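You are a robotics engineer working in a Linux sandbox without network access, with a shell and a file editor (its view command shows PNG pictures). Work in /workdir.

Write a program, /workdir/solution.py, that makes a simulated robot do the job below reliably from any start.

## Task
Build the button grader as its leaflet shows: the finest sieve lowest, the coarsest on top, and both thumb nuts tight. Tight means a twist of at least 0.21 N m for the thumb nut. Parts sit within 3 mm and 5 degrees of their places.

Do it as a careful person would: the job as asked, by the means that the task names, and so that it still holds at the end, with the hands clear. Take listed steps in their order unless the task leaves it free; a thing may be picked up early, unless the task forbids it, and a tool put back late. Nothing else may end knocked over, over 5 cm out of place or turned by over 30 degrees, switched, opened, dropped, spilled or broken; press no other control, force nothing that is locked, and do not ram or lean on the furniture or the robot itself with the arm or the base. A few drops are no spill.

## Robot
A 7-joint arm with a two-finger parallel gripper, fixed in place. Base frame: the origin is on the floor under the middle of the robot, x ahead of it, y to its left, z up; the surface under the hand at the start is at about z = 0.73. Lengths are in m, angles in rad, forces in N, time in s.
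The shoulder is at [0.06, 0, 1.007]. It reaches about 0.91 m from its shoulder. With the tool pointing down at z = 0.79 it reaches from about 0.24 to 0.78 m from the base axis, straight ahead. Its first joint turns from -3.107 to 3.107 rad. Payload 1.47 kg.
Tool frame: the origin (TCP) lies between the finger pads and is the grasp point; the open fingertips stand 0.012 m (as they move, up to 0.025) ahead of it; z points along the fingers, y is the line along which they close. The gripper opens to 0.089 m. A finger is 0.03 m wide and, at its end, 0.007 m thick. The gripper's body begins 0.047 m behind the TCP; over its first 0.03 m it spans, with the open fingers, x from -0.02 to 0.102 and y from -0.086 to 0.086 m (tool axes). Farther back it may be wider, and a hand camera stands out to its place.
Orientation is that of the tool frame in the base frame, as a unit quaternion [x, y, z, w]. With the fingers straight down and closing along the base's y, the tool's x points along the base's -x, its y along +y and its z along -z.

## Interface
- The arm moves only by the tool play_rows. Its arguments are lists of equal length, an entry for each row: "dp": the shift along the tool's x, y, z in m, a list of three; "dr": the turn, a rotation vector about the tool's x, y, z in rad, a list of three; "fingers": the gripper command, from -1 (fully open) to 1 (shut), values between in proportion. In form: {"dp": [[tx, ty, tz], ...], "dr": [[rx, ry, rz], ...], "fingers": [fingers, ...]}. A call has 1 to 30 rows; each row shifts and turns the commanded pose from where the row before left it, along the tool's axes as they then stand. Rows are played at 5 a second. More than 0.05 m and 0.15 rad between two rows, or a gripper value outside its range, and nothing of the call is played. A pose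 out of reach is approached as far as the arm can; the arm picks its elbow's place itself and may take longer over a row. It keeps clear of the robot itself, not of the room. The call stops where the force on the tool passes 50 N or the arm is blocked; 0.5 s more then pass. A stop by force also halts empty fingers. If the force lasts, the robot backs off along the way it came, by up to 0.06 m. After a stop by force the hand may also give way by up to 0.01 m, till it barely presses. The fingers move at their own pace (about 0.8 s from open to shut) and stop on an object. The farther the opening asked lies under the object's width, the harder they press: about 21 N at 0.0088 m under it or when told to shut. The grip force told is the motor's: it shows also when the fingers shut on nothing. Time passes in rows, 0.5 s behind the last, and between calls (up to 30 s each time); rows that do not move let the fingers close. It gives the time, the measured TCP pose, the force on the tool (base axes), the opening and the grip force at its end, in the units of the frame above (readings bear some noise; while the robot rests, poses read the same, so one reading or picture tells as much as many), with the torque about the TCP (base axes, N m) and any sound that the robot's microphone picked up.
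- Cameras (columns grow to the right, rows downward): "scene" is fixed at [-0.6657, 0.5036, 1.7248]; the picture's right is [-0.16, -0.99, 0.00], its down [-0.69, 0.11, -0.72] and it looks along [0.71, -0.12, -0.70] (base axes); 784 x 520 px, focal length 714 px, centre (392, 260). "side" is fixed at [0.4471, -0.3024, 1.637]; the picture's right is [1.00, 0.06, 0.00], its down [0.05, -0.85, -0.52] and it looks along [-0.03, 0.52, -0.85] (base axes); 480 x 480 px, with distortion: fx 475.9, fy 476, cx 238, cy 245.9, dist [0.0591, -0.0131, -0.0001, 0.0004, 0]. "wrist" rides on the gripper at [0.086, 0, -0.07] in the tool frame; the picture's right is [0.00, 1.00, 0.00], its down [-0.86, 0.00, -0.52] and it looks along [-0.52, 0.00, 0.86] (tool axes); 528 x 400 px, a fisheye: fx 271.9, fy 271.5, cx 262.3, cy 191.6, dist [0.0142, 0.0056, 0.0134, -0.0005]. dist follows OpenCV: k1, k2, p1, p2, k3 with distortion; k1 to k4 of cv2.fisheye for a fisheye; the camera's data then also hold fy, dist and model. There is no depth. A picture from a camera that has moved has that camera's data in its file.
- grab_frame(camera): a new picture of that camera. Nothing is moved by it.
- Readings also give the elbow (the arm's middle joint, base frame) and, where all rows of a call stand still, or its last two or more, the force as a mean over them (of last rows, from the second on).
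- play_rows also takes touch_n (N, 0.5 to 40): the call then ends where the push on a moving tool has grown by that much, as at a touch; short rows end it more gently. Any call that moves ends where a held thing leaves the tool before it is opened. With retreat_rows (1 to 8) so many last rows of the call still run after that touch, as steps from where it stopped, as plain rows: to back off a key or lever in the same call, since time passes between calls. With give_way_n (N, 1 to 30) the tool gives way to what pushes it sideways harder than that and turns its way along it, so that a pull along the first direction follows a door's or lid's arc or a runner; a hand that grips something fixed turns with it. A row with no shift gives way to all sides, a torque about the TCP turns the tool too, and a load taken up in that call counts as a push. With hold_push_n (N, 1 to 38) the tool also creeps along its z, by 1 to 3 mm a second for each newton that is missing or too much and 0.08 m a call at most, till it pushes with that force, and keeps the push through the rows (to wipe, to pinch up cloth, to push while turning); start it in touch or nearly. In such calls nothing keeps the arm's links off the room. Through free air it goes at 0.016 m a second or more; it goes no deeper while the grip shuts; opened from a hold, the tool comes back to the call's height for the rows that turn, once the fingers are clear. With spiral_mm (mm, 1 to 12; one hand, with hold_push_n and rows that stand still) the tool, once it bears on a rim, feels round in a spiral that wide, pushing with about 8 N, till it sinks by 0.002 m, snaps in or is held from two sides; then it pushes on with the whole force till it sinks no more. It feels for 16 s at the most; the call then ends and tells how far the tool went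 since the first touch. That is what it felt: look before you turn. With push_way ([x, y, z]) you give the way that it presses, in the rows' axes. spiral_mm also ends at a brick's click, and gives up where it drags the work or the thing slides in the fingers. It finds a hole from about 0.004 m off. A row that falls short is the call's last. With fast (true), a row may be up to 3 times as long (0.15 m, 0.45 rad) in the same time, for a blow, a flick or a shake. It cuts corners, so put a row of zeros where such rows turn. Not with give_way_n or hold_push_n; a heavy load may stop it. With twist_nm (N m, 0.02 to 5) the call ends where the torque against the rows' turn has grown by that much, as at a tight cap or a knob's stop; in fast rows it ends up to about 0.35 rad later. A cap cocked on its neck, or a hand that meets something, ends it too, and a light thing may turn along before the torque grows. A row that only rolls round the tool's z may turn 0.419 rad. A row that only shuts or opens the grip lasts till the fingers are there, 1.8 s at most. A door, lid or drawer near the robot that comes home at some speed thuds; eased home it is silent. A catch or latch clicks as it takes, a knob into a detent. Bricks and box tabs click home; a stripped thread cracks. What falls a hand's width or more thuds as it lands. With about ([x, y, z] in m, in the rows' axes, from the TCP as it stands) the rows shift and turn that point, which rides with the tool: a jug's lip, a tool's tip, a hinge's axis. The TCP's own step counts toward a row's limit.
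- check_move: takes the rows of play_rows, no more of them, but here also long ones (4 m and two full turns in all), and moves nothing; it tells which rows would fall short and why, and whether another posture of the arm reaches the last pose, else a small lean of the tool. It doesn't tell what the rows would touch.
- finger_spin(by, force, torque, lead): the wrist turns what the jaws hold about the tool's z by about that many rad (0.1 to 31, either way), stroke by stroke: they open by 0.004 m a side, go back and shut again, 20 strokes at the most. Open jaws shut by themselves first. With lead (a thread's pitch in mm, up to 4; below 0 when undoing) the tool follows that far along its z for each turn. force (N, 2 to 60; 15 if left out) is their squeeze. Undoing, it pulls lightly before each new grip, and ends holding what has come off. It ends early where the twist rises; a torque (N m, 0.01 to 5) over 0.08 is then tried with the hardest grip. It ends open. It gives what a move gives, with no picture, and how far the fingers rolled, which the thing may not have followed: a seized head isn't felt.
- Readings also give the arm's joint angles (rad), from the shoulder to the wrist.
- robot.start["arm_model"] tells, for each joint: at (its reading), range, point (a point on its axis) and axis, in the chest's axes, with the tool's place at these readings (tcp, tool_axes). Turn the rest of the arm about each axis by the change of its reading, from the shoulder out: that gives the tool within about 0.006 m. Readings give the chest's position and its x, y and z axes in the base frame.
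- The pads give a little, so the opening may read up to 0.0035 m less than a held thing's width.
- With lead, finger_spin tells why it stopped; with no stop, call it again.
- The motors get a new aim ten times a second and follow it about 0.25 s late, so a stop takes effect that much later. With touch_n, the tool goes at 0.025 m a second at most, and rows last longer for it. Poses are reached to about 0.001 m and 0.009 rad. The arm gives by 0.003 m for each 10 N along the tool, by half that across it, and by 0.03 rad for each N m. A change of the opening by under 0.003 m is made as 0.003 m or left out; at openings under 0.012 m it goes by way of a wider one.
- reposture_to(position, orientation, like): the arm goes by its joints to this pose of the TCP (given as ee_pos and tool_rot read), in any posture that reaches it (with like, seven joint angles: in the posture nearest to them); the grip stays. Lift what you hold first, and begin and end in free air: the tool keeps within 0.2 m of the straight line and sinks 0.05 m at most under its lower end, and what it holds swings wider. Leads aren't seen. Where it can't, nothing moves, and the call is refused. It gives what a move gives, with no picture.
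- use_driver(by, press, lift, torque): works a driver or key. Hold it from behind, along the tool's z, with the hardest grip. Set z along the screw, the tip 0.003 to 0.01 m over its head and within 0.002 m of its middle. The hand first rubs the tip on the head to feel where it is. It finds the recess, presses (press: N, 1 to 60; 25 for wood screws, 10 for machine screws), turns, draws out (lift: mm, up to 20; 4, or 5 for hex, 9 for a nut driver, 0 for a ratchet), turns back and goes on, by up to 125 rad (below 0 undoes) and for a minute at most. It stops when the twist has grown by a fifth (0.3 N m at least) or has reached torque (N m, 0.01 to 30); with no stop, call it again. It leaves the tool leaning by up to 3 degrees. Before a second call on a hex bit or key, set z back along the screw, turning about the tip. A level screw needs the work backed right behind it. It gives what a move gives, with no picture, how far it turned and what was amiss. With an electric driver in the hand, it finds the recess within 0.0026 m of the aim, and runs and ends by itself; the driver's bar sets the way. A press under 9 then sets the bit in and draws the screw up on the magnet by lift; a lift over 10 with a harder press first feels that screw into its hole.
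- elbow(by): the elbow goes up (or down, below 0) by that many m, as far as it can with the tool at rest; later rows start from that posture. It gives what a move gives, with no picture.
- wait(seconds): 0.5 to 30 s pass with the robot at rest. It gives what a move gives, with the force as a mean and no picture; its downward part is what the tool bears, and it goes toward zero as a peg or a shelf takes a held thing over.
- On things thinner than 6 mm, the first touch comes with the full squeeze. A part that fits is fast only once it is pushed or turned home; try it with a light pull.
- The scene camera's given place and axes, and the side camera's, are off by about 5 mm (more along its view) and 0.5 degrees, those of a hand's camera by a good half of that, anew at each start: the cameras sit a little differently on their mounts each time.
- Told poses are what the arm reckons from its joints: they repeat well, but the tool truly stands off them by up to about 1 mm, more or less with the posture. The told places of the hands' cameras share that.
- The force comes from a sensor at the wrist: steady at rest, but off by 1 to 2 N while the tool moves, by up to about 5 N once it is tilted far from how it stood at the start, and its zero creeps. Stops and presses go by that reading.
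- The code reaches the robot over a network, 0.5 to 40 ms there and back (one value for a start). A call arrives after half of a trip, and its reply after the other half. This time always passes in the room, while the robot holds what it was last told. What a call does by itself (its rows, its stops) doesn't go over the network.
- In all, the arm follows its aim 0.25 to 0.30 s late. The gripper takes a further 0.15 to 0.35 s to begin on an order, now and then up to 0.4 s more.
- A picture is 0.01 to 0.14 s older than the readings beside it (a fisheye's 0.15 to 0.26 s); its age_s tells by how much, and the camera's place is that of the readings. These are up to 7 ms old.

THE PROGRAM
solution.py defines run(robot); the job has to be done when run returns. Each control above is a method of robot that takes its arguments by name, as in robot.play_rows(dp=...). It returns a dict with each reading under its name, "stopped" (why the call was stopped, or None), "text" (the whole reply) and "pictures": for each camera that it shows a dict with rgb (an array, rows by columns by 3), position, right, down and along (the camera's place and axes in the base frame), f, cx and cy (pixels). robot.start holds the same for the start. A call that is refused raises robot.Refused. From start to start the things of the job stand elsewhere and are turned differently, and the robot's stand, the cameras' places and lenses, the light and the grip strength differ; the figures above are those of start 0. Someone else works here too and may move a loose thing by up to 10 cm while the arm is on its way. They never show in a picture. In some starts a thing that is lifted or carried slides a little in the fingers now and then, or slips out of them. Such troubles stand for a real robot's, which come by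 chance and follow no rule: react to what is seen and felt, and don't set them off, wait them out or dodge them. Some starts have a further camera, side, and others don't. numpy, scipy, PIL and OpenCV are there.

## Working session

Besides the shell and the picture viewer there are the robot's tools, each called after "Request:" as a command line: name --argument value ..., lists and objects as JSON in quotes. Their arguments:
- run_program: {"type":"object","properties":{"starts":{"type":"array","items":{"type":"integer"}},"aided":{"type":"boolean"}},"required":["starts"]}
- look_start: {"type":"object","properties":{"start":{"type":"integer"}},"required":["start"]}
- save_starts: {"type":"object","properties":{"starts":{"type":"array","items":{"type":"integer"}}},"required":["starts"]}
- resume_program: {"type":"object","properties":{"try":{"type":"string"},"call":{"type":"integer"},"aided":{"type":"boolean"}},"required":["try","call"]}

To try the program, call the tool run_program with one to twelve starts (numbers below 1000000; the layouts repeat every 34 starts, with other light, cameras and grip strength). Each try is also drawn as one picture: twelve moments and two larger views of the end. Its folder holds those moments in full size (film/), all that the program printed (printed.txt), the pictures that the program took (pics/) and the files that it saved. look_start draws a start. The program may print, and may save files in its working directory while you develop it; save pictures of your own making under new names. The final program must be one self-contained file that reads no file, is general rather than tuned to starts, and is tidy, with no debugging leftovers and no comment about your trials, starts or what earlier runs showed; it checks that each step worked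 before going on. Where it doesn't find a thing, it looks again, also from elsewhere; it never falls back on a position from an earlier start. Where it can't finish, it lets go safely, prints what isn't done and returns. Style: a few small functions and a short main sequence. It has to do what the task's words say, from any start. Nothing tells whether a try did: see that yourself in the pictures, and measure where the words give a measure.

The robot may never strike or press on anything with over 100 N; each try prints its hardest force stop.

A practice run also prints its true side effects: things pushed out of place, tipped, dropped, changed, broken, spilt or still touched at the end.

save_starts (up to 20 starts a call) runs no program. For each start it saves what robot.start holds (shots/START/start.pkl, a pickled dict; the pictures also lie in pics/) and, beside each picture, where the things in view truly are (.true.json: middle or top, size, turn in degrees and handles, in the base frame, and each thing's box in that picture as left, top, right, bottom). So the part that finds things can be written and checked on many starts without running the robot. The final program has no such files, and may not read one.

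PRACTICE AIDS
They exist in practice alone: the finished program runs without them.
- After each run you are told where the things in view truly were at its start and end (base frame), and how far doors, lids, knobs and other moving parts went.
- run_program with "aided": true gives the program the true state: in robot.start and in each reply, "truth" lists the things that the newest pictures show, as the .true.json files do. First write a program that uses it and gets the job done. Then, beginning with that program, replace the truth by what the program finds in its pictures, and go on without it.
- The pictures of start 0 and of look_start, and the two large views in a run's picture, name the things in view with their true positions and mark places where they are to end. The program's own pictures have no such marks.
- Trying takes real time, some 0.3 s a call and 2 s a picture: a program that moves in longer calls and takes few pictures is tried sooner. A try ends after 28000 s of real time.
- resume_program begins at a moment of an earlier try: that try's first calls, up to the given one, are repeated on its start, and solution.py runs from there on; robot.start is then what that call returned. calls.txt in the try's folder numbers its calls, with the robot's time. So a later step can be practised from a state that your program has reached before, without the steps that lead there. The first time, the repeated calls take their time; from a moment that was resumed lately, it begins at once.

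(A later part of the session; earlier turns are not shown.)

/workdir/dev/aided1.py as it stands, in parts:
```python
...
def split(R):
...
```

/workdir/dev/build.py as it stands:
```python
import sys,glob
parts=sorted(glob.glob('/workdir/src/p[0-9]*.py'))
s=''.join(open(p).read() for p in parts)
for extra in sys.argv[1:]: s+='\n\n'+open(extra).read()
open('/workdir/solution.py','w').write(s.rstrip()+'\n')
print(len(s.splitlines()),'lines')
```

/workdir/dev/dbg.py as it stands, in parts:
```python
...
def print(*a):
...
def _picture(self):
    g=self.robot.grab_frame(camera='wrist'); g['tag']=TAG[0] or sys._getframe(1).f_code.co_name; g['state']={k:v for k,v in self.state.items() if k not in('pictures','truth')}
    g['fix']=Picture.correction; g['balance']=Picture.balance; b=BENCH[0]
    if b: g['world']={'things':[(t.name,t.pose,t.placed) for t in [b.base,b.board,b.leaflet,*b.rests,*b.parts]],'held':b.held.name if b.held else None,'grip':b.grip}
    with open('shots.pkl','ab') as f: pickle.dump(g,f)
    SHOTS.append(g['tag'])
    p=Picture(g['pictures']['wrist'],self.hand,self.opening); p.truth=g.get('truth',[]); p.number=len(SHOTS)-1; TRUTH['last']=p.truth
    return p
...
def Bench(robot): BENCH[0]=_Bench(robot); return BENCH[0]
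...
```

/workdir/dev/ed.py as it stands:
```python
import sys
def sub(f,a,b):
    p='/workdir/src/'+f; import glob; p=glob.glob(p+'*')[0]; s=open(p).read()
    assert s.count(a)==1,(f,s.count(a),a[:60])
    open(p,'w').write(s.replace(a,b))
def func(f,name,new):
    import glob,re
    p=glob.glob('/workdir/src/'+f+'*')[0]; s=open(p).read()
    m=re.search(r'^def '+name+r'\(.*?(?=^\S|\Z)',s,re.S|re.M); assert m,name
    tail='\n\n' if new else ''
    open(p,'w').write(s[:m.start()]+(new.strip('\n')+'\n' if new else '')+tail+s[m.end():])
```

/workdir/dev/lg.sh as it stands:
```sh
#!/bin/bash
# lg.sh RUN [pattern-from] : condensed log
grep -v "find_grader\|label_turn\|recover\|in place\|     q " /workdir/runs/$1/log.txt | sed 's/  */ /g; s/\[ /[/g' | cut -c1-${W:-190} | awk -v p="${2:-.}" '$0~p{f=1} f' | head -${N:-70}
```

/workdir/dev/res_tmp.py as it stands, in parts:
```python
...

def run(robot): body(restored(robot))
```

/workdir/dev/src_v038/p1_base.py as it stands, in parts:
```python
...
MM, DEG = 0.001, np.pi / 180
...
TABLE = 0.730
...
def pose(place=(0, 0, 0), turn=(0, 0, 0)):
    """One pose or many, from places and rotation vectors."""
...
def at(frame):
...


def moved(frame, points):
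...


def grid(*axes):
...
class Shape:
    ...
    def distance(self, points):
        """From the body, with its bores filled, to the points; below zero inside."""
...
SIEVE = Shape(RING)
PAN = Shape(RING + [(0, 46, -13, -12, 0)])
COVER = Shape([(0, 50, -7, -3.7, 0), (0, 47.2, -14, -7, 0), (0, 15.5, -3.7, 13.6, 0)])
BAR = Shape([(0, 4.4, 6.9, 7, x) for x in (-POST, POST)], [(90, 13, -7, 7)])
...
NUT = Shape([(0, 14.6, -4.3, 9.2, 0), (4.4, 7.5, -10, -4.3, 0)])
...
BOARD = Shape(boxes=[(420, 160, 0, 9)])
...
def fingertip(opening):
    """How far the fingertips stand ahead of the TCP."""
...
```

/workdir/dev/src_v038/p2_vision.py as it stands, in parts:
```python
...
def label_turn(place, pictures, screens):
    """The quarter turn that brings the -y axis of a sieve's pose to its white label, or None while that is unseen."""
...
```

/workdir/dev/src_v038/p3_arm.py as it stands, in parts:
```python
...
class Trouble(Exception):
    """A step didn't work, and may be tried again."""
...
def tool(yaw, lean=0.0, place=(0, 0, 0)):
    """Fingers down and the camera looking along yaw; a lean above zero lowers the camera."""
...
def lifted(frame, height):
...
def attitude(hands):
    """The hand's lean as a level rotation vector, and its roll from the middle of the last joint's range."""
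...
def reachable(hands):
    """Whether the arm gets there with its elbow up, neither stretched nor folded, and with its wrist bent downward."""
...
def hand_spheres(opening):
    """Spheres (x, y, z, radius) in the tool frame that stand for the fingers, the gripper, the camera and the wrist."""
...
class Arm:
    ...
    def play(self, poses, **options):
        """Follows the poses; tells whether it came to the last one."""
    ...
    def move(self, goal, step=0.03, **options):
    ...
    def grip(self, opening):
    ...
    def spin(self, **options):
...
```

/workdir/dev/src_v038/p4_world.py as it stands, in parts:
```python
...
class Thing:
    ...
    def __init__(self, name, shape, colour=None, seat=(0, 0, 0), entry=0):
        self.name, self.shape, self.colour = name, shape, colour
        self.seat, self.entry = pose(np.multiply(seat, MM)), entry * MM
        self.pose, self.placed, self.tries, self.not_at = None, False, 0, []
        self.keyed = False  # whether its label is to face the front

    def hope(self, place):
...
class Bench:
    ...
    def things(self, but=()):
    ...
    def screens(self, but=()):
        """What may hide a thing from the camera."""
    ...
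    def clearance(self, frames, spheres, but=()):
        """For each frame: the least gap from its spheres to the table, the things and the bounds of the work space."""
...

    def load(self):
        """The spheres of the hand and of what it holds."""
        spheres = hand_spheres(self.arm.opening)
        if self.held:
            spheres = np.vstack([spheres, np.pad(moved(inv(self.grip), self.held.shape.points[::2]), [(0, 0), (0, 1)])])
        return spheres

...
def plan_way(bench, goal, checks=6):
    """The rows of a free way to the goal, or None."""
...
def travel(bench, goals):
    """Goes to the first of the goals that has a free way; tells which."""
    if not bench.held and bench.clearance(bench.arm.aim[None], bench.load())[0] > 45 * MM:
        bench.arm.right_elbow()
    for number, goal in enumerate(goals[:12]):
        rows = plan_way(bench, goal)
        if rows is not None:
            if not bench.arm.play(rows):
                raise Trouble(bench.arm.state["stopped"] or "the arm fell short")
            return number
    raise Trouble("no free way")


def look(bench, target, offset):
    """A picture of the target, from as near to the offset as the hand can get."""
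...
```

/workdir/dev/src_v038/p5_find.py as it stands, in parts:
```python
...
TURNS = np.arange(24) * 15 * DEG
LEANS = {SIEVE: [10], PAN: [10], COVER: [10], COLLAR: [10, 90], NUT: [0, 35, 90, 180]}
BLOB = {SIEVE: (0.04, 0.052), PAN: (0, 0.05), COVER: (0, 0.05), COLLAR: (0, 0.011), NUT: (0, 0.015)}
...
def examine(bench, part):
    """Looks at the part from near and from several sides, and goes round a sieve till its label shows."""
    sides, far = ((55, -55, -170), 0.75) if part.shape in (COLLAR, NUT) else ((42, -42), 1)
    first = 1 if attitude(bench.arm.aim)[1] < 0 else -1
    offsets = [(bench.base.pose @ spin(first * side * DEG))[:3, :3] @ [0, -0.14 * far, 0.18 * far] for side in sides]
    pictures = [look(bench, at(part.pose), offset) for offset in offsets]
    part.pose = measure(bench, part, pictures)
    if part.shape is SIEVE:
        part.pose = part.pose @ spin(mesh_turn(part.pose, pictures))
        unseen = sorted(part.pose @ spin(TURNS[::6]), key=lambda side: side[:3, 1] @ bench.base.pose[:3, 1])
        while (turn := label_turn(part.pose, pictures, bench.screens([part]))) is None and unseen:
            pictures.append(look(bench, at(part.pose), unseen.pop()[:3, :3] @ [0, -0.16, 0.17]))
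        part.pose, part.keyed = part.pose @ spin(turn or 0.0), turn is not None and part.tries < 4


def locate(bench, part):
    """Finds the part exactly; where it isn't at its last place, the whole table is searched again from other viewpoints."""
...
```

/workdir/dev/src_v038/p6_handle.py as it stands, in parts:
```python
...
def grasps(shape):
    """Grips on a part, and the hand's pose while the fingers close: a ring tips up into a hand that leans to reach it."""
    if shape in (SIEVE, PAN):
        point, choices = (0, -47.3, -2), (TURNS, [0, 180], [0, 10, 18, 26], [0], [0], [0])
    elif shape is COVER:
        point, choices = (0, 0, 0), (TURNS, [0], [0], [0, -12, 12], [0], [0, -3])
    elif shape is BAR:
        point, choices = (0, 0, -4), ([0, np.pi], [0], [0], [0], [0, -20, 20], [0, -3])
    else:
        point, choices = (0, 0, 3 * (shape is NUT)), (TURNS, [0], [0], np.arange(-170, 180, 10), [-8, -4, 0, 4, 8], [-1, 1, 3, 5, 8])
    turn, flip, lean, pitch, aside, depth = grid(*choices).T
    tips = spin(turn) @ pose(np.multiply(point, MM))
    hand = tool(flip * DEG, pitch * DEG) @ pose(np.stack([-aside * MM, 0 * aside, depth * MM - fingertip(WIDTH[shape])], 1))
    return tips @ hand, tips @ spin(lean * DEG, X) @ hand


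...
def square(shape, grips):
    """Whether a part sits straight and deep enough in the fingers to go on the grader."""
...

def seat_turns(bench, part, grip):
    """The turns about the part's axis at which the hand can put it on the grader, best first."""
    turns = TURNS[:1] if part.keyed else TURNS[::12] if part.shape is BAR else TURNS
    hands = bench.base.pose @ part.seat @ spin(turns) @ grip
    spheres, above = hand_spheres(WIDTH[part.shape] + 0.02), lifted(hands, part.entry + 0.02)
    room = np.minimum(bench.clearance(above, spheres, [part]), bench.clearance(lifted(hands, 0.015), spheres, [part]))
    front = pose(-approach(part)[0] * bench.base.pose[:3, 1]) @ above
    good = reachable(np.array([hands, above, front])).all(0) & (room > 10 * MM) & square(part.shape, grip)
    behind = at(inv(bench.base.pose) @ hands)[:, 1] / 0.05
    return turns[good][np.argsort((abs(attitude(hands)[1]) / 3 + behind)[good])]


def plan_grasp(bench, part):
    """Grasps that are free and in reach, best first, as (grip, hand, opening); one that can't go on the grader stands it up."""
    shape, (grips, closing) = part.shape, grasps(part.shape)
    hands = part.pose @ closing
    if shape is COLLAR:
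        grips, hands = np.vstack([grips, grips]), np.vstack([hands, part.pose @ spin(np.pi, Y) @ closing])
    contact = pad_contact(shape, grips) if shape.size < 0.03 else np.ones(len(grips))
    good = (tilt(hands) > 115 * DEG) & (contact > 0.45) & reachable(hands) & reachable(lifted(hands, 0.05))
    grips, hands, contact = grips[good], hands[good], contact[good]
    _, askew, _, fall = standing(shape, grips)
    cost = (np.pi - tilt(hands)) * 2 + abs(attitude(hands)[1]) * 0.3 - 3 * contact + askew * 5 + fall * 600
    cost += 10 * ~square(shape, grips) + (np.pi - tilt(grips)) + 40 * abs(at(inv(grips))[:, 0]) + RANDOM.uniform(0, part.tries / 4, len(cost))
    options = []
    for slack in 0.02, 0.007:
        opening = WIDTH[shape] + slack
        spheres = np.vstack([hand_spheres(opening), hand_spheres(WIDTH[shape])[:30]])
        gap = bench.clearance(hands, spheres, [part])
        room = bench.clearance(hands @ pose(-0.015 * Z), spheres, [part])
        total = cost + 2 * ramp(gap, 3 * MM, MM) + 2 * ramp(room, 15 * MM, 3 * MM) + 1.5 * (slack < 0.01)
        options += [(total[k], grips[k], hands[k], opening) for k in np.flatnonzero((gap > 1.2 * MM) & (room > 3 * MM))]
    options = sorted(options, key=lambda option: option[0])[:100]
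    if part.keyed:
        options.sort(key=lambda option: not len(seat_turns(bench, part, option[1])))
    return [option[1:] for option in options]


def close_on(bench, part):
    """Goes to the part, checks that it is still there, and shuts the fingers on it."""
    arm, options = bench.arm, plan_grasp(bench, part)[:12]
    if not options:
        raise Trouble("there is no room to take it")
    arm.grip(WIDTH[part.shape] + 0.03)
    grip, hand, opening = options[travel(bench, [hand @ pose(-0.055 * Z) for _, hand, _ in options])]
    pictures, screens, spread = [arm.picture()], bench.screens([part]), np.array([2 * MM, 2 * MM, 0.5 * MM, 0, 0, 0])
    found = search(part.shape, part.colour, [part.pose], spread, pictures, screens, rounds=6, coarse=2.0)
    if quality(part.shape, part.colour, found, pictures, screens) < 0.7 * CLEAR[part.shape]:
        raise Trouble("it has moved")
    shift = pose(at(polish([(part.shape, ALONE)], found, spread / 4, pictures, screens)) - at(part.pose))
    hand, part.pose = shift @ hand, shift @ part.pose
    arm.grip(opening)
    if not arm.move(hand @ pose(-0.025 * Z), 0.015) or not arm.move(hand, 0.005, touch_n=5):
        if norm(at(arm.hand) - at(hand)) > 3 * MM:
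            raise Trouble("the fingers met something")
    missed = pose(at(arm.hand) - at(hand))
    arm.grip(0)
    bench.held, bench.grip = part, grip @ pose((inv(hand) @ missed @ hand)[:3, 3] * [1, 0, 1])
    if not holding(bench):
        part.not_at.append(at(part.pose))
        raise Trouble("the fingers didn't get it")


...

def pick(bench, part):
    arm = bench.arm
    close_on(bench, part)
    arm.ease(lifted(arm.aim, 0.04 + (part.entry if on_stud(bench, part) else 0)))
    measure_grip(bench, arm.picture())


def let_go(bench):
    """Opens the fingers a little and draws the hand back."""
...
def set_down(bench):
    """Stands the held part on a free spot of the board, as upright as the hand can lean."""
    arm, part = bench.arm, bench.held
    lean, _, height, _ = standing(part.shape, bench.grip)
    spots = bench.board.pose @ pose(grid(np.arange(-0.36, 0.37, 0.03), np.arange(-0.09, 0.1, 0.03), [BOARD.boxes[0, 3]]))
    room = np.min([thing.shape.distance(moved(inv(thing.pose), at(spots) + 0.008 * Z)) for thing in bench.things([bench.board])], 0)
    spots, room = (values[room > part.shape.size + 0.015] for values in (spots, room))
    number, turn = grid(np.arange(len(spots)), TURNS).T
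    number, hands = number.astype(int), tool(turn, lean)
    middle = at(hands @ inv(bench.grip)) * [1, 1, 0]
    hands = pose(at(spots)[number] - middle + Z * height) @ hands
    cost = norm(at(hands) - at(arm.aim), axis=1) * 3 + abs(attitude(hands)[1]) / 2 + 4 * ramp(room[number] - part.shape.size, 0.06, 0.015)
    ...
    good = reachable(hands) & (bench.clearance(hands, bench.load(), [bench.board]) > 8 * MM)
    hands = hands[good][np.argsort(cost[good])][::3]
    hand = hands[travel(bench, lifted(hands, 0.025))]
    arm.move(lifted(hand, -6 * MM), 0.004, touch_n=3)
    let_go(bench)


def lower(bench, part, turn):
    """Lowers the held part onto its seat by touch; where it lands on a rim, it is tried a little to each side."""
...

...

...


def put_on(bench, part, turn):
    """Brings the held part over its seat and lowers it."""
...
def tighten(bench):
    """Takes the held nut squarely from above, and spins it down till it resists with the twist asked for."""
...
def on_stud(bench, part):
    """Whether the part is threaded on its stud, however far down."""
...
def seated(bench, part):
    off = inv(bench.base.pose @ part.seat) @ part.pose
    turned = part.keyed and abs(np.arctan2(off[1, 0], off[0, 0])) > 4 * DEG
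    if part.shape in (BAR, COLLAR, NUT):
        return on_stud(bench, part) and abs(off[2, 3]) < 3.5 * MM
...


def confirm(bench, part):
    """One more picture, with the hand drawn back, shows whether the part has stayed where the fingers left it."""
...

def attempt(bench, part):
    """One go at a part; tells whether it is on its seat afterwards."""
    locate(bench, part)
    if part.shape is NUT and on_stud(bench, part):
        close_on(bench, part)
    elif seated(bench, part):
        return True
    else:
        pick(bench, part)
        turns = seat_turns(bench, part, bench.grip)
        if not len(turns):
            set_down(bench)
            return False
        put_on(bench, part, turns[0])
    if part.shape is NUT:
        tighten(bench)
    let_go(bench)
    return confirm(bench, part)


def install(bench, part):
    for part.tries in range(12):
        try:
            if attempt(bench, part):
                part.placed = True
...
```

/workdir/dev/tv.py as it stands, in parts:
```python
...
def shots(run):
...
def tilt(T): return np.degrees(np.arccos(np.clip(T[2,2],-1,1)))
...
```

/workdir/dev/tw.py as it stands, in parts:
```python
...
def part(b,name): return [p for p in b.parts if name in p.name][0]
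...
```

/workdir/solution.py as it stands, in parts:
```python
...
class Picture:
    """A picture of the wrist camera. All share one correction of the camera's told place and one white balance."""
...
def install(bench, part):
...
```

```bash
cd /workdir/dev; python build.py dbg.py; sed -n '380,520p' /workdir/runs/038_start1006/calls.txt | awk '{printf "%s:%s:%s ", $1,$2,substr($4,1,4)}' | fold -w 220
```

```text
1279 lines
380:584.0:grab 381:585.7:play 382:586.8:play 383:588.8:play 384:590.5:play 385:593.1:play 386:593.1:grab 387:593.5:chec 388:595.5:play 389:597.3:play 390:598.4:play 391:599.8:play 392:601.0:repo 393:601.8:repo 394:602.6:
repo 395:602.6:chec 396:606.0:play 397:606.0:grab 398:606.0:chec 399:608.6:play 400:608.6:grab 401:609.9:repo 402:609.9:chec 403:612.9:play 404:612.9:grab 405:618.0:repo 406:618.1:chec 407:624.8:play 408:627.9:play 409:6
28.0:grab 410:629.5:repo 411:629.6:chec 412:635.7:play 413:635.8:grab 414:635.8:chec 415:640.6:play 416:640.6:grab 417:643.5:play 418:643.6:chec 419:648.3:play 420:648.3:grab 421:650.0:play 422:651.4:play 423:653.1:play 
424:654.9:play 425:657.4:play 426:657.4:grab 427:657.8:chec 428:664.4:play 429:667.5:play 430:669.7:play 431:671.3:play 432:672.4:play 433:673.8:play 434:673.9:chec 435:678.4:play 436:678.4:grab 437:679.9:repo 438:680.0:
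chec 439:686.3:play 440:686.3:grab 441:686.4:chec 442:688.6:play 443:688.6:grab 444:693.5:play 445:693.6:chec 446:695.1:play 447:695.1:grab 448:696.8:play 449:697.9:play 450:699.9:play 451:701.6:play 452:704.2:play 453:7
04.2:grab 454:704.5:chec 455:708.6:play 456:710.4:play 457:711.6:play 458:712.9:play 459:713.0:chec 460:715.1:play 461:715.1:grab 462:715.2:chec 463:717.8:play 464:717.8:grab 465:717.8:chec 466:720.2:play 467:720.2:grab 
468:725.7:repo 469:725.7:chec 470:730.9:play 471:730.9:grab 472:732.2:repo 473:732.3:chec 474:738.2:play 475:738.2:grab 476:738.3:chec 477:741.3:play 478:741.3:grab 479:748.0:play 480:748.0:chec 481:751.0:play 482:751.0:
grab 483:752.6:play 484:753.8:play 485:755.8:play 486:757.5:play 487:760.1:play 488:760.1:grab 489:760.3:chec 490:764.4:play 491:764.5:grab 492:766.8:play 493:767.8:play 494:768.7:play 495:769.7:play 496:771.0:play 497:7
78.5:play 498:780.0:play 499:781.2:play 500:782.3:play 501:782.4:grab 502:783.2:chec 503:788.2:play 504:788.2:grab 505:788.3:chec 506:794.6:play 507:794.6:grab 508:796.2:repo 509:796.2:chec 510:798.6:play 511:798.6:grab 
512:805.0:play 513:805.0:chec 514:806.7:play 515:806.8:grab 516:808.4:play 517:809.6:play 518:811.5:play 519:813.3:play 520:815.8:play 
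```

Request:
run_program --starts '[1006]' --aided true

```text
start 1006: the program ran to its end; ended at 1256 s after 594 calls; force stops 0; side effects: none; picture: runs/039_start1006/film.png
truly, at the start (base frame, m): catch pan middle [0.565, -0.401, 0.753], turned 75.0 degrees; blue sieve middle [0.43, 0.135, 0.753], turned -90.0 degrees; green sieve middle [0.575, -0.235, 0.753], turned -90.0 degrees; yellow sieve middle [0.487, 0.271, 0.753], turned -177.0 degrees; orange sieve middle [0.386, -0.246, 0.753], turned 158.0 degrees; red sieve middle [0.575, 0.135, 0.753], turned -90.0 degrees; sieve cover middle [0.364, 0.255, 0.753], turned -1.0 degrees; clamp bar middle [0.395, -0.05, 0.758], turned -90.0 degrees; spacer collar middle [0.682, -0.388, 0.741], turned 88.0 degrees; spacer collar middle [0.378, -0.416, 0.747], turned -6.0 degrees; thumb nut middle [0.447, -0.346, 0.749], turned 155.0 degrees; thumb nut middle [0.409, -0.498, 0.74], turned -151.0 degrees; grader base middle [0.55, -0.05, 0.846], turned -90.0 degrees; grader board middle [0.5, -0.05, 0.74], turned -90.0 degrees; button grader leaflet middle [0.789, -0.131, 0.863], turned -88.0 degrees
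truly, at the end (base frame, m): catch pan middle [0.55, -0.05, 0.769], turned 31.0 degrees; blue sieve middle [0.55, -0.05, 0.79], turned -89.0 degrees; green sieve middle [0.55, -0.05, 0.811], turned -90.0 degrees; yellow sieve middle [0.55, -0.05, 0.832], turned -90.0 degrees; orange sieve middle [0.55, -0.05, 0.853], turned -91.0 degrees; red sieve middle [0.55, -0.05, 0.874], turned -91.0 degrees; sieve cover middle [0.55, -0.051, 0.895], turned -46.0 degrees; clamp bar middle [0.55, -0.049, 0.917], turned -90.0 degrees; spacer collar middle [0.549, -0.124, 0.932], turned -105.0 degrees; spacer collar middle [0.55, 0.024, 0.932], turned 39.0 degrees; thumb nut middle [0.55, 0.024, 0.95], turned 175.0 degrees; thumb nut middle [0.55, -0.124, 0.95], turned -99.0 degrees; grader base middle [0.55, -0.05, 0.846], turned -90.0 degrees; grader board middle [0.5, -0.05, 0.74], turned -90.0 degrees; button grader leaflet middle [0.789, -0.131, 0.863], turned -88.0 degrees
placed 12 calls 594 pics 115 cpu 127 t 1255.8
```

```bash
cd /workdir/dev; N=75 W=170 ./lg.sh 039_start1006 "confirm clamp bar"; cat /workdir/runs/038_start1006/printed.txt | head -20; ls /workdir/runs/038_start1006/pics | head -200 | tail -n +70 | tr '\n' ' '
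```

```text
[c422 p82 cpu96] confirm clamp bar True off [-0.4 0. 0.9 0. 0. -0.2] at [549.6 -49.7 917.9] tilt 0.0 yaw -90.4 | err [-0.4 -0.7 0.9] ttilt 0 tyaw -90.0
[c429 p84 cpu96] repo stop: None pos [609.2 -395.1 827.4] F [0.3 -0.3 0. ] Mz 0.000 w 40.4 t 673.6 
[c432 p85 cpu97] examine right collar at [681.6 -388.6 742.3] tilt 88.8 yaw -2.5 | err [-0.4 -0.6 1.3] ttilt 90 tyaw 88.0
[c439 p86 cpu97] play 5 stop: None pos [674. -387.9 761.5] F [-0.5 -0.5 0. ] Mz 0.030 w 42.3 t 690.8 
[c440 p86 cpu97] close_on right collar at [681.3 -388.4 740.4] tilt 91.5 yaw -2.1 | err [-0.7 -0.4 -0.6] ttilt 90 tyaw 88.0 part-in-hand [-3.1 0. 22. ] lean 80.0 w 21.2 h
[c442 p87 cpu97] measure_grip right collar at [681.1 -387.8 781.6] tilt 89.3 yaw -4.8 | err [-0.9 0.2 0.6] ttilt 90 tyaw 88.0 part-in-hand [-3.1 0.5 20.6] lean 77.8 w 21.
[c446 p87 cpu98] play 3 stop: row 9: TOUCH pos [545. -358.1 764.5] F [-1.6 -1.1 0.3] Mz 0.120 w 21.2 t 707.6 
[c449 p87 cpu98] set_down 
[c456 p89 cpu98] repo stop: None pos [498.9 -341.4 828. ] F [0. 0.1 0.2] Mz 0.000 w 36.4 t 723.5 
[c459 p90 cpu99] examine right collar at [558.2 -350.2 747. ] tilt 0.0 yaw -90.2 | err [-0.8 -0.2 0. ] ttilt 180 tyaw -106.0
[c466 p91 cpu103] play 5 stop: None pos [558.6 -351.2 767. ] F [0.2 -0.1 0. ] Mz 0.010 w 42.3 t 739.3 
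[c467 p91 cpu103] close_on right collar at [558.5 -351.2 747.5] tilt 0.1 yaw -90.2 | err [-0.5 -1.2 0.5] ttilt 180 tyaw -106.0 part-in-hand [-0.1 -0. 19.6] lean 0.0 w 22.
[c469 p92 cpu103] measure_grip right collar at [558.2 -350.8 788.1] tilt 0.5 yaw -88.2 | err [-0.8 0.2 1.1] ttilt 180 tyaw -107.0 part-in-hand [-0.2 -0.2 18.7] lean 0.7 w
[c472 p93 cpu103] measure_grip right collar at [549. -125.1 975. ] tilt 0.6 yaw -93.5 | err [-0. -1.1 2. ] ttilt 179 tyaw -109.0 part-in-hand [0. 0.3 18.2] lean 0.5 w 22.
[c477 p93 cpu104] play 3 stop: row 6: TOUCH pos [549.8 -123.4 972.6] F [0.2 -0.5 0.5] Mz 0.000 w 22.0 t 755.1 
[c480 p93 cpu104] play 3 stop: row 11: TOUCH pos [549.2 -124. 952. ] F [0.6 -0.4 1.1] Mz 0.010 w 22.0 t 759.9 
[c480 p93 cpu104] lower 
[c484 p94 cpu105] confirm right collar True off [0.5 0.4 1.8 0. 0. 0.3] at [549.7 -124.3 933.8] tilt 0.0 yaw -89.9 | err [0.7 -0.3 1.8] ttilt 180 tyaw -105.0
[c494 p97 cpu107] examine left collar at [377.4 -415.4 747. ] tilt 0.0 yaw 29.7 | err [-0.6 0.6 0. ] ttilt 0 tyaw -6.0
[c496 p97 cpu110] repo stop: None pos [409.3 -366. 836.3] F [0.5 0.6 0.1] Mz 0.030 w 52.0 t 786.8 
[c502 p98 cpu110] play 5 stop: None pos [376.7 -415.9 766.7] F [0.1 -0.5 0.5] Mz 0.010 w 42.0 t 793.2 
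[c503 p98 cpu110] close_on left collar at [376.6 -415.8 747.2] tilt 0.0 yaw 29.7 | err [-1.4 0.2 0.2] ttilt 0 tyaw -6.0 part-in-hand [-0.1 0. 19.6] lean 0.0 w 21.6 hand l
[c505 p99 cpu110] measure_grip left collar at [376.8 -415.7 787. ] tilt 1.3 yaw 30.3 | err [-1.2 0.3 0. ] ttilt 0 tyaw -5.0 part-in-hand [0. 0.4 19.2] lean 1.3 w 21.6
[c508 p100 cpu110] measure_grip left collar at [549.8 24.9 974.6] tilt 1.7 yaw 75.3 | err [-0.2 -0.1 0.6] ttilt 2 tyaw 39.0 part-in-hand [0.4 -0.1 18.9] lean 0.8 w 21.6
[c512 p100 cpu111] play 3 stop: row 12: TOUCH pos [548.4 23.3 952.1] F [0. 0. 0.9] Mz 0.010 w 21.6 t 811.1 
[c512 p100 cpu111] lower 
[c516 p101 cpu113] confirm left collar True off [0.3 0.1 1.2 0. 0. 164.9] at [549.3 23.3 933.2] tilt 0.0 yaw 74.7 | err [-0.7 -0.7 1.2] ttilt 0 tyaw 39.0
[c523 p103 cpu113] repo stop: None pos [449.6 -430.6 835. ] F [-0.7 -0.7 -0.2] Mz 0.030 w 35.6 t 827.4 
[c526 p104 cpu115] examine right thumb nut at [408.8 -497.9 740. ] tilt 0.0 yaw -90.0 | err [-0.2 0.1 0. ] ttilt 0 tyaw -151.0
[c528 p104 cpu116] repo stop: None pos [435.3 -434. 821. ] F [-0.2 0. 0.7] Mz 0.000 w 59.6 t 839.7 
[c534 p105 cpu116] play 5 stop: None pos [409. -498.6 760.4] F [-0.1 -0.3 0.1] Mz 0.010 w 49.6 t 847.6 
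[c535 p105 cpu116] close_on right thumb nut at [409. -498.2 740.2] tilt 0.3 yaw -89.8 | err [-0. -0.2 0.2] ttilt 0 tyaw -151.0 part-in-hand [-0.4 -0. 20.2] lean 0.0 w 30.
[c537 p106 cpu116] measure_grip right thumb nut at [409. -497. 779.2] tilt 0.8 yaw -88.4 | err [0. -0. 0.2] ttilt 0 tyaw -151.0 part-in-hand [-0.8 0.3 20.5] lean 0.7 w 30
[c541 p107 cpu117] measure_grip right thumb nut at [549.6 -124.5 977. ] tilt 2.6 yaw -16.1 | err [-0.4 -0.5 -0. ] ttilt 1 tyaw -78.0 part-in-hand [-1.2 0.2 20.2] lean 1.8
[c545 p107 cpu118] play 3 stop: row 6: TOUCH pos [551. -124.2 977.8] F [-0.1 -0.4 0.6] Mz 0.010 w 30.0 t 866.2 
[c545 p107 cpu118] lower 
[c548 p107 cpu118] fing stop: None pos [549.9 -124.2 975.6] F [-0.2 0.2 0.5] Mz 0.010 w 45.2 t 933.9 
[c549 p107 cpu118] fing stop: None pos [550.2 -123.8 971.8] F [-0.4 -0.5 0.3] Mz 0.010 w 45.2 t 998.1 
[c550 p107 cpu118] fing stop: the twist at the wrist rose to the torque asked for pos [550.5 -124.2 971.3] F [-0.2 0.3 0.2] Mz 0.010 w 45.6 t 1034.5 
[c550 p107 cpu118] tighten 
[c554 p108 cpu119] confirm right thumb nut True off [0.7 0.7 0.8 0. 0. 110.6] at [550. -124.6 950.8] tilt 0.0 yaw 20.5 | err [-0. -0.6 0.8] ttilt 0 tyaw -99.0
[c558 p109 cpu120] repo stop: None pos [375.4 -358. 828.5] F [-0.2 -0.4 1.1] Mz 0.010 w 42.3 t 1045.0 
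[c564 p111 cpu122] examine left thumb nut at [446.9 -345.8 749. ] tilt 0.0 yaw -0.0 | err [-0.1 0.2 0. ] ttilt 0 tyaw 155.0
[c571 p112 cpu124] play 5 stop: None pos [445.2 -346. 767.9] F [-0.4 -0.1 0.2] Mz 0.010 w 49.6 t 1065.7 
[c572 p112 cpu124] close_on left thumb nut at [445.3 -345.9 748.9] tilt 0.3 yaw -0.2 | err [-1.7 0.1 -0.1] ttilt 0 tyaw 155.0 part-in-hand [0.1 -0. 19.2] lean 0.0 w 29.1 
[c574 p113 cpu124] measure_grip left thumb nut at [445.7 -346.5 787.9] tilt 1.1 yaw -2.6 | err [-1.3 0.5 -0.1] ttilt 1 tyaw 154.0 part-in-hand [0.1 0.6 19.4] lean 0.8 w 2
[c577 p114 cpu124] measure_grip left thumb nut at [549.9 23.9 975.2] tilt 2.4 yaw 45.6 | err [-2.1 -0.1 -1.8] ttilt 1 tyaw -159.0 part-in-hand [-1.1 0.3 21. ] lean 2.9 w 
[c583 p114 cpu125] play 3 stop: row 5: TOUCH pos [550.4 23.1 981.9] F [-0.1 -0.3 0.2] Mz 0.020 w 29.1 t 1083.6 
[c584 p114 cpu125] play stop: row 2: it sank and bears again, or is held from two sides pos [548.3 24.3 976.3] F [-0.2 -0.4 1. ] Mz 0.030 w 29.1 t 1086.9 
[c584 p114 cpu125] lower 
[c587 p114 cpu125] fing stop: None pos [550. 23.6 971.8] F [0.1 -0.4 0. ] Mz 0.010 w 44.4 t 1153.8 
[c588 p114 cpu125] fing stop: None pos [550.1 24.2 969.2] F [-0.3 -0.1 0.3] Mz 0.000 w 44.4 t 1215.0 
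[c589 p114 cpu125] fing stop: the twist at the wrist rose to the torque asked for pos [550.1 24.4 968.2] F [-0.1 -0.5 0.2] Mz 0.020 w 44.4 t 1249.4 
[c589 p114 cpu125] tighten 
[c593 p115 cpu127] confirm left thumb nut True off [0.7 -0.5 -2.3 0. 0. 127.3] at [548.9 22.6 947.7] tilt 0.0 yaw 37.3 | err [-1.1 -1.4 -2.3] ttilt 0 tyaw 175.0
catch pan: in place
blue sieve: in place
green sieve: in place
yellow sieve: in place
orange sieve: in place
red sieve: in place
cover: in place
clamp bar: in place
right collar: stopped in row 8: the held thing left the tool; the commanded pose is now the measured one
right collar: stopped in row 18: the held thing left the tool; the commanded pose is now the measured one
right collar: in place
left collar: stopped in row 7: the held thing left the tool; the commanded pose is now the measured one
left collar: in place
right thumb nut: in place
left thumb nut: in place
158_wrist.png 162_wrist.json 162_wrist.png 169_wrist.json 169_wrist.png 172_wrist.json 172_wrist.png 175_wrist.json 175_wrist.png 186_wrist.json 186_wrist.png 190_wrist.json 190_wrist.png 195_wrist.json 195_wrist.png 198_wrist.json 198_wrist.png 203_wrist.json 203_wrist.png 206_wrist.json 206_wrist.png 210_wrist.json 210_wrist.png 217_wrist.json 217_wrist.png 220_wrist.json 220_wrist.png 223_wrist.json 223_wrist.png 232_wrist.json 232_wrist.png 235_wrist.json 235_wrist.png 241_wrist.json 241_wrist.png 245_wrist.json 245_wrist.png 252_wrist.json 252_wrist.png 255_wrist.json 255_wrist.png 258_wrist.json 258_wrist.png 267_wrist.json 267_wrist.png 270_wrist.json 270_wrist.png 274_wrist.json 274_wrist.png 278_wrist.json 278_wrist.png 285_wrist.json 285_wrist.png 288_wrist.json 288_wrist.png 291_wrist.json 291_wrist.png 299_wrist.json 299_wrist.png 302_wrist.json 302_wrist.png 306_wrist.json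 306_wrist.png 310_wrist.json 310_wrist.png 317_wrist.json 317_wrist.png 320_wrist.json 320_wrist.png 402_wrist.json 402_wrist.png 406_wrist.json 406_wrist.png 410_wrist.json 410_wrist.png 413_wrist.json 413_wrist.png 416_wrist.json 416_wrist.png 420_wrist.json 420_wrist.png 427_wrist.json 427_wrist.png 438_wrist.json 438_wrist.png 441_wrist.json 441_wrist.png 445_wrist.json 445_wrist.png 451_wrist.json 451_wrist.png 455_wrist.json 455_wrist.png 458_wrist.json 458_wrist.png 462_wrist.json 462_wrist.png 468_wrist.json 468_wrist.png 479_wrist.json 479_wrist.png 483_wrist.json 483_wrist.png 486_wrist.json 486_wrist.png 491_wrist.json 491_wrist.png 497_wrist.json 497_wrist.png 505_wrist.json 505_wrist.png 508_wrist.json 508_wrist.png 511_wrist.json 511_wrist.png 516_wrist.json 516_wrist.png 520_wrist.json 520_wrist.png 523_wrist.json 523_wrist.png 527_wrist.json 527_wrist.png 533_wrist.json 533_wrist.png 536_wrist.json 536_wrist.png 547_wrist.json 547_wrist.png 550_wrist.json 550_wrist.png 
```

```bash
cd /workdir/dev; cat > e2.py <<'EOF'
from ed import *
sub('p4','''        self.keyed = False  # whether its label is to face the front
''','''        self.keyed = self.label_seen = False  # a keyed part's label is to face the front
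''')
sub('p4','''    def load(self):
''','''    def room(self, points, but=()):
        """How far each point is from the nearest thing that stands on the board or the table."""
        return np.min([thing.shape.distance(moved(inv(thing.pose), points)) for thing in self.things([self.board, *but])], 0)

    def load(self):
''')
sub('p4','''    """Goes to the first of the goals that has a free way; tells which."""''','''    """Goes to one of the first goals that has a free way; tells which."""''')
sub('p4','''    for number, goal in enumerate(goals[:12]):
        rows = plan_way(bench, goal)
''','''    for number in [k for k in (0, 1, 2, 3, 4, 5, 6, 9, 13, 20, 30, 45, 70) if k < len(goals)]:
        rows = plan_way(bench, goals[number])
''')
sub('p5','LEANS = {SIEVE: [10], PAN: [10], COVER: [10],','LEANS = {SIEVE: [10, 45], PAN: [10, 45], COVER: [10, 45],')
sub('p5','''        while (turn := label_turn(part.pose, pictures, bench.screens([part]))) is None and unseen:
            pictures.append(look(bench, at(part.pose), unseen.pop()[:3, :3] @ [0, -0.16, 0.17]))
        part.pose, part.keyed = part.pose @ spin(turn or 0.0), turn is not None and part.tries < 4
''','''        while (turn := label_turn(part.pose, pictures, bench.screens([part]))) is None and unseen and tilt(part.pose) < 25 * DEG:
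            with contextlib.suppress(Trouble):
                pictures.append(look(bench, at(part.pose), unseen.pop()[:3, :3] @ [0, -0.16, 0.17]))
        part.pose, part.keyed, part.label_seen = part.pose @ spin(turn or 0.0), part.tries < 8, turn is not None
''')
sub('p6','''(TURNS, [0], [0], [0, -12, 12], [0], [0, -3])''','''(TURNS, [0], [0], np.arange(-36, 37, 12), [0], [0, -3])''')
sub('p6','''    tips = spin(turn) @ pose(np.multiply(point, MM))
''','''    if shape is COVER:
        depth -= np.maximum(15 * abs(np.sin(pitch * DEG)) - 3, 0)
    tips = spin(turn) @ pose(np.multiply(point, MM))
''')
sub('p6','''def seat_turns(bench, part, grip):''','''def seat_turns(bench, part, grip, margin=7 * MM):''')
sub('p6','''    turns = TURNS[:1] if part.keyed else TURNS[::12] if part.shape is BAR else TURNS
''','''    turns = TURNS[:1] if part.keyed else TURNS[::12] if part.shape is BAR else TURNS
''')
sub('p6','''    good = reachable(np.array([hands, above, front])).all(0) & (room > 10 * MM) & square(part.shape, grip)
''','''    good = reachable(np.array([hands, above, front])).all(0) & (room > margin) & square(part.shape, grip)
    good &= part.label_seen or not part.keyed
''')
sub('p6','''not len(seat_turns(bench, part, option[1])))''','''not len(seat_turns(bench, part, option[1], 13 * MM)))''')
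sub('p6','''def close_on(bench, part):
    """Goes to the part, checks that it is still there, and shuts the fingers on it."""
    arm, options = bench.arm, plan_grasp(bench, part)[:12]
    if not options:
        raise Trouble("there is no room to take it")
''','''def close_on(bench, part, options):
    """Goes to the part, checks that it is still there, and shuts the fingers on it."""
    arm = bench.arm
''')
sub('p6','''def pick(bench, part):
    arm = bench.arm
    close_on(bench, part)
''','''def pick(bench, part, options):
    arm = bench.arm
    close_on(bench, part, options)
''')
sub('p6','''    room = np.min([thing.shape.distance(moved(inv(thing.pose), at(spots) + 0.008 * Z)) for thing in bench.things([bench.board])], 0)
''','''    room = bench.room(at(spots) + 0.008 * Z)
''')
sub('p6','''    hands = hands[good][np.argsort(cost[good])][::3]
''','''    hands = hands[good][np.argsort(cost[good])]
''')
sub('p6','''def lower(bench, part, turn):''','''def hemmed_in(bench, part):
    """Whether the part has come to lie beside the grader or another thing."""
    beside = norm(at(inv(bench.base.pose) @ part.pose)[:2]) > 0.055 and part.pose[2, 3] < TABLE + 0.08
    return beside and bench.room(moved(part.pose, part.shape.points), [part]).min() < 0.05


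def slides(bench, part):
    """Level ways that bring the part no nearer to anything, and end on the board; those that gain most room first."""
    ways = np.linspace(0, [far * way for far in np.arange(0.04, 0.23, 0.03) for way in spin(TURNS)[:, :3, 0]], 12, axis=1)
    room = bench.room(moved(part.pose, part.shape.points[::2]) + ways[:, :, None], [part]).min(2)
    inside = (abs(moved(inv(bench.board.pose), at(part.pose) + ways[:, -1]))[:, :2] < BOARD.boxes[0, :2] - 0.04).all(1)
    merit = np.minimum(room[:, -1], 0.07) - 0.1 * norm(ways[:, -1], axis=1) + 3 * np.minimum(room.min(1) - np.minimum(room[:, 0], 0), 0)
    return ways[inside][np.argsort(-merit[inside])]


def draw_out(bench, part):
    """Sets the shut fingers on the middle of a part that is hemmed in, and slides it into the open."""
    arm, spheres = bench.arm, hand_spheres(0)
    turn, lean = grid(TURNS, np.arange(-50, 31, 10) * DEG).T
    hands = tool(turn, lean, at(part.pose)) @ pose(np.outer(0.015 * np.sign(-lean), X) * -1 - fingertip(0) * Z)
    hands = hands[np.argsort(abs(lean) + abs(attitude(hands)[1]) / 6)]
    arm.grip(0)
    for way in slides(bench, part)[:20]:
        course = pose([*way, 0.03 * Z, 0.06 * Z])[:, None] @ hands
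        good = (reachable(course) & (bench.clearance(course, spheres, [part, bench.board]) > 7 * MM)).all(0)
        if good.any():
            hand = hands[good][travel(bench, lifted(hands[good], 0.06))]
            arm.move(lifted(hand, -0.012), 0.004, touch_n=3)
            arm.play(pose(np.linspace(0, way[-1], 30)) @ arm.aim, hold_push_n=5, push_way=(-Z @ hand[:3, :3]).tolist())
            arm.aim, part.pose = arm.hand, pose(way[-1]) @ part.pose
            return arm.move(lifted(arm.aim, 0.07), 0.02)
    raise Trouble("there is no room to take it")


def lower(bench, part, turn):''')
sub('p6','''    turned = part.keyed and abs(np.arctan2(off[1, 0], off[0, 0])) > 4 * DEG
''','''    turned = part.keyed and not (part.label_seen and abs(np.arctan2(off[1, 0], off[0, 0])) < 4 * DEG)
''')
func('p6','attempt','''
def attempt(bench, part):
    """One go at a part; tells whether it is on its seat afterwards."""
    locate(bench, part)
    if part.shape is not NUT and seated(bench, part):
        return True
    options = plan_grasp(bench, part)
    if (not options or part.tries % 3 == 2) and hemmed_in(bench, part):
        draw_out(bench, part)
        return False
    if part.shape is NUT and on_stud(bench, part):
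        close_on(bench, part, options)
    else:
        pick(bench, part, options)
        turns = seat_turns(bench, part, bench.grip)
        if not len(turns):
            set_down(bench)
            return False
        put_on(bench, part, turns[0])
    if part.shape is NUT:
        tighten(bench)
    let_go(bench)
    return confirm(bench, part)
''')
EOF
python e2.py; python build.py; cat u14.py | head -40; cat tv.py tw.py
```

```text
1253 lines
from tw import *
ims=[]; CASES=[]
for r,name in [(204,'bar'),(205,'bar'),(212,'bar'),(210,'cover'),(211,'cover'),(216,'cover'),(217,'cover'),(209,'green')]:
    S=shots(f'037_start{r}'); k=max(k for k,s in enumerate(S) if s['tag']=='look' and S[k-1]['tag']=='look'); s=S[k]
    p=Picture(s['pictures']['wrist'],handpose(s['state']),s['state']['width']); p.raw=s; p.truth=s['truth']; b=restore(p); pt=part(b,name)
    x=truth_of([p],tname(pt),at(pt.pose)); print(r,k,name,'in base',vec(inv(b.base.pose)@pt.pose),'tilt',round(tilt(pt.pose)/DEG),x.get('tilt'),'bar',vec(inv(b.base.pose)@part(b,'bar').pose))
    ims.append(draw(p,[(pt.shape,pt.pose)],at(pt.pose),130,1.5))
mont(ims,4,'a.png')
import sys,pickle,time,glob,json
exec(open('/workdir/src/p1_base.py').read()); exec(open('/workdir/src/p2_vision.py').read())
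from mont import mont
np.set_printoptions(suppress=True,linewidth=220,precision=2)
def handpose(st): return pose(st['ee_pos'],Rotation.from_quat(st['tool_rot']).as_rotvec())
def shots(run):
    out=[]
    with open(f'/workdir/runs/{run}/shots.pkl','rb') as f:
        while True:
            try: x=pickle.load(f)
            except EOFError: return out
            out+= x if isinstance(x,list) else [x]
def load(run):
    out=[]
    for s in shots(run):
        if 'wrist' not in s['pictures']: continue
        p=Picture(s['pictures']['wrist'],handpose(s['state']),s['state']['width']); p.tag=s.get('tag'); p.truth=s.get('truth',[]); p.raw=s; out.append(p)
    return out
def tpose(x): return pose(x['centre'],Z*x['yaw']*DEG)
def draw(p,items,c=None,half=60,zoom=4,screens=()):
    im=np.clip(p.lens['rgb'][:,:,::-1]*1.25,0,255).astype(np.uint8); o=np.zeros(2)
    im=(im*(0.6+0.4*p.free[...,None])).astype(np.uint8)
    if c is not None:
        o=np.round(p.project(np.array([c]))[0])-half; M=np.float32([[1,0,-o[0]],[0,1,-o[1]]]); im=cv2.warpAffine(im,M,(2*half,2*half))
    im=cv2.resize(im,None,fx=zoom,fy=zoom,interpolation=cv2.INTER_CUBIC)
    for shape,T in items:
        _,uv,n,l=(a[0] for a in p.trace(shape,T[None],screens))
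        for q,k in zip(uv[l>0],n[l>0]):
            q=(q-o+.5)*zoom-.5; t=k[::-1]*[1,-1]*2
            cv2.line(im,tuple(np.int32((q-t)*16)),tuple(np.int32((q+t)*16)),(255,0,255),1,cv2.LINE_AA,4)
    return im
def vec(T): return np.r_[at(T)/MM,Rotation.from_matrix(T[:3,:3]).as_rotvec()/DEG]
RUNS=['010_start%d'%s for s in (22,26,23,24,10,13)]
FLAT=np.array([15*MM,15*MM,0,0,0,8*DEG])
def find_truth(P,name):
    for p in P:
        for x in p.truth:
            if x['name']==name: return x
def calib(P,cal=None):
    Picture.correction=np.eye(4)
    x=find_truth(P,'grader base'); T=pose(np.array(x['centre'])*[1,1,0]+Z*.739,Z*x['yaw']*DEG)
    cal=cal or [p for p in P if p.tag in('cal','over')]
    for reach in (6,3,2,1.5): T=polish([(BASE,np.eye(4))],T,FLAT,cal,reach=reach,calibrate=True)
    return T
import collections
class Resid:
    def __init__(s): s.A=collections.defaultdict(list)
    def add(s,shape,T,pics,screens=(),reach=1.5):
        for p in pics:
            pts,uv,n,l=(a[0] for a in p.trace(shape,T[None],screens)); ok=l>.3
            if not ok.any(): continue
            nf=len(shape.points); miss,tr=edge_offsets(p,uv[ok],n[ok],reach)
            for i,m,t in zip(np.flatnonzero(ok),miss,tr):
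                q=pts[i]; key=None
                for bore,rad,z0,z1,x in shape.tubes:
                    r=np.hypot(q[0]-x,q[1])
                    if min(abs(r-bore),abs(r-rad))<1e-5 and z0-1e-6<=q[2]<=z1+1e-6: key=('c',round(r/MM,1),round(q[2]/MM,1) if i<nf else 'side'); out=np.array([q[0]-x,q[1],0])/r
                if key is None:
                    st=np.abs(shape.steps[i]).argmax()
                    if st==2: continue
                    key=('box','xy'[1-st],round(q[2]/MM,1)); out=np.eye(3)[1-st]*np.sign(q[1-st])
                J=(p.project(np.array([q+out*MM,q+Z*MM]),T)-uv[i])@n[i]
                s.A[key].append([*J,m,t])
    def show(s):
        for k in sorted(s.A,key=str):
            a=np.array(s.A[k]); x=np.zeros(2)
            for _ in range(8):
                w=a[:,3]/(1+((a[:,2]-a[:,:2]@x)/.5)**2)**2; x=np.linalg.solve((a[:,:2].T*w)@a[:,:2]+np.eye(2)*.5,(a[:,:2].T*w)@a[:,2])
            print(k,'n',len(a),'trust',a[:,3].mean().round(2),'dr,dz',x,'sd',np.sqrt(np.sum(a[:,3]*(a[:,2]-a[:,:2]@x)**2)/a[:,3].sum()).round(2))
KIND={'catch pan':(PAN,'white'),'spacer collar':(COLLAR,'white'),'thumb nut':(NUT,'brass'),'sieve cover':(COVER,'black'),'clamp bar':(BAR,None),**{c+' sieve':(SIEVE,c) for c in('blue','green','yellow','orange','red')}}
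def balance(P,T):
    p=[p for p in P if p.tag=='cal'][2]; g=moved(T,grid(np.arange(-.4,.4,.02),np.arange(-.2,.1,.02),[0])); uv=p.project(g)[None]
    ref=np.median(sample(p.rgb,uv)[sample(p.free,uv)>.5],0); Picture.balance=ref.mean()/ref
def tilt(T): return np.degrees(np.arccos(np.clip(T[2,2],-1,1)))
def groups(P):
    out=[]
    for p in P:
        if p.tag in KIND:
            xs=[x for x in p.truth if x['name']==p.tag]
            if not xs: continue
            x=min(xs,key=lambda x:norm(p.project(np.array([x['centre']]))[0]-[262,130])+1000*abs(norm((at(p.camera)-x['centre'])[:2])-.1))
            if out and out[-1][0]['centre']==x['centre']: out[-1][1].append(p)
            else: out.append((x,[p]))
    return out
from tv import *
_t=tilt
for f in sorted(glob.glob('/workdir/src/p[3-9]*.py')): exec(open(f).read())
class Fake:
    def __init__(s,st): s.start=st
    Refused=KeyError
    def check_move(s,**k): return {}
NAME={'cover':'sieve cover'}
def tname(p): return NAME.get(p.name,'spacer collar' if p.shape is COLLAR else 'thumb nut' if p.shape is NUT else p.name)
def offline(run):
    P=load(run); b=Bench(Fake(P[0].raw['state'])); pics=[p for p in P if p.tag in('cal','over','calibrate','overview')]
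    if len(pics)>7 and run<'012': pics=pics[:2]+pics[3:]
    pics=pics[:7]; it=iter(pics); Picture.correction=np.eye(4)
    x=find_truth(P,'grader base'); b.base.pose=pose(np.array(x['centre'])*[1,1,0]+Z*.739,Z*x['yaw']*DEG)
    g=globals(); old=g['travel']; g['travel']=lambda *a:0; b.arm.picture=lambda:next(it)
    ov=calibrate(b); g['travel']=old
    return P,b,ov
def restore(p):
    """A bench as it was when the picture was taken."""
    s=p.raw; b=Bench(Fake(s['state'])); Picture.correction=s['fix']; Picture.balance=s['balance']
    for t,(n,T,pl) in zip([b.base,b.board,b.leaflet,*b.rests,*b.parts],s['world']['things']):
        t.pose,t.placed=T,pl
        if n==s['world']['held']: b.held=t
    b.grip=s['world']['grip']; return b
def part(b,name): return [p for p in b.parts if name in p.name][0]
def truth_of(pics,name,near):
    xs=[x for p in pics for x in p.truth if x['name']==name]
    return min(xs,key=lambda x:norm(np.array(x['centre'])-near)) if xs else None
```

```bash
cd /workdir/dev; python - <<'EOF'
from ed import *
sub('p6','pose(np.outer(0.015 * np.sign(-lean), X) * -1 - fingertip(0) * Z)','pose(np.outer(np.sign(lean), -0.015 * X) - fingertip(0) * Z)')
sub('p6','[part, bench.board]) > 7 * MM)','[part, bench.board]) > 5 * MM)')
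EOF
cat > mkres.py <<'EOF'
"""mkres.py body.py RUN:PIC ... : solution.py that restores the bench as it was at that picture and runs body(bench)."""
import sys,subprocess,re
from tv import *
body=sys.argv[1]; L=lambda T:None if T is None else np.array(T).tolist(); C=[]
for a in sys.argv[2:]:
    run,k=a.split(':'); s=shots(run)[int(k)]; w=s['world']
    C.append(dict(ee=L(s['state']['ee_pos']),fix=L(s['fix']),bal=L(s['balance']),things=[(n,L(T),pl) for n,T,pl in w['things']],held=w['held'],grip=L(w['grip']),fingers=1-s['state']['width']/.0444))
    grabs=[l.split()[0] for l in open(f'/workdir/runs/{run}/calls.txt') if 'grab_frame' in l]
    print(run,'call',grabs[int(k)])
open('res_tmp.py','w').write(f'''
CASES={C!r}
def restored(robot):
    c=min(CASES,key=lambda c:norm(np.subtract(c['ee'],robot.start['ee_pos'])))
    b=Bench(robot); Picture.correction=np.array(c['fix']); Picture.balance=np.float32(c['bal']); b.arm.fingers=float(np.clip(c['fingers'],-1,1))
    for t,(n,T,pl) in zip([b.base,b.board,b.leaflet,*b.rests,*b.parts],c['things']):
        t.pose,t.placed=None if T is None else np.array(T),pl
        if n==c['held']: b.held=t; b.arm.fingers=1.0; b.grip=np.array(c['grip'])
    return b
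'''+open(body).read()+'''
def run(robot): body(restored(robot))
''')
subprocess.run(['python','build.py','res_tmp.py','dbg.py'])
EOF
cat > next1.py <<'EOF'
def body(b):
    p=[p for p in b.parts if not p.placed][0]
    install(b,p); b.arm.move(lifted(b.arm.aim,0.05))
EOF
python mkres.py next1.py 037_start204:139 037_start205:123 037_start212:135 037_start210:115 037_start211:104 037_start216:114 037_start217:104 037_start209:197; head -3 /workdir/runs/037_start204/calls.txt
```

```text
1339 lines
037_start204 call 633
037_start205 call 548
037_start212 call 589
037_start210 call 501
037_start211 call 459
037_start216 call 511
037_start217 call 455
037_start209 call 818
1 1.0 s play_rows
2 4.0 s play_rows
3 6.5 s play_rows
```

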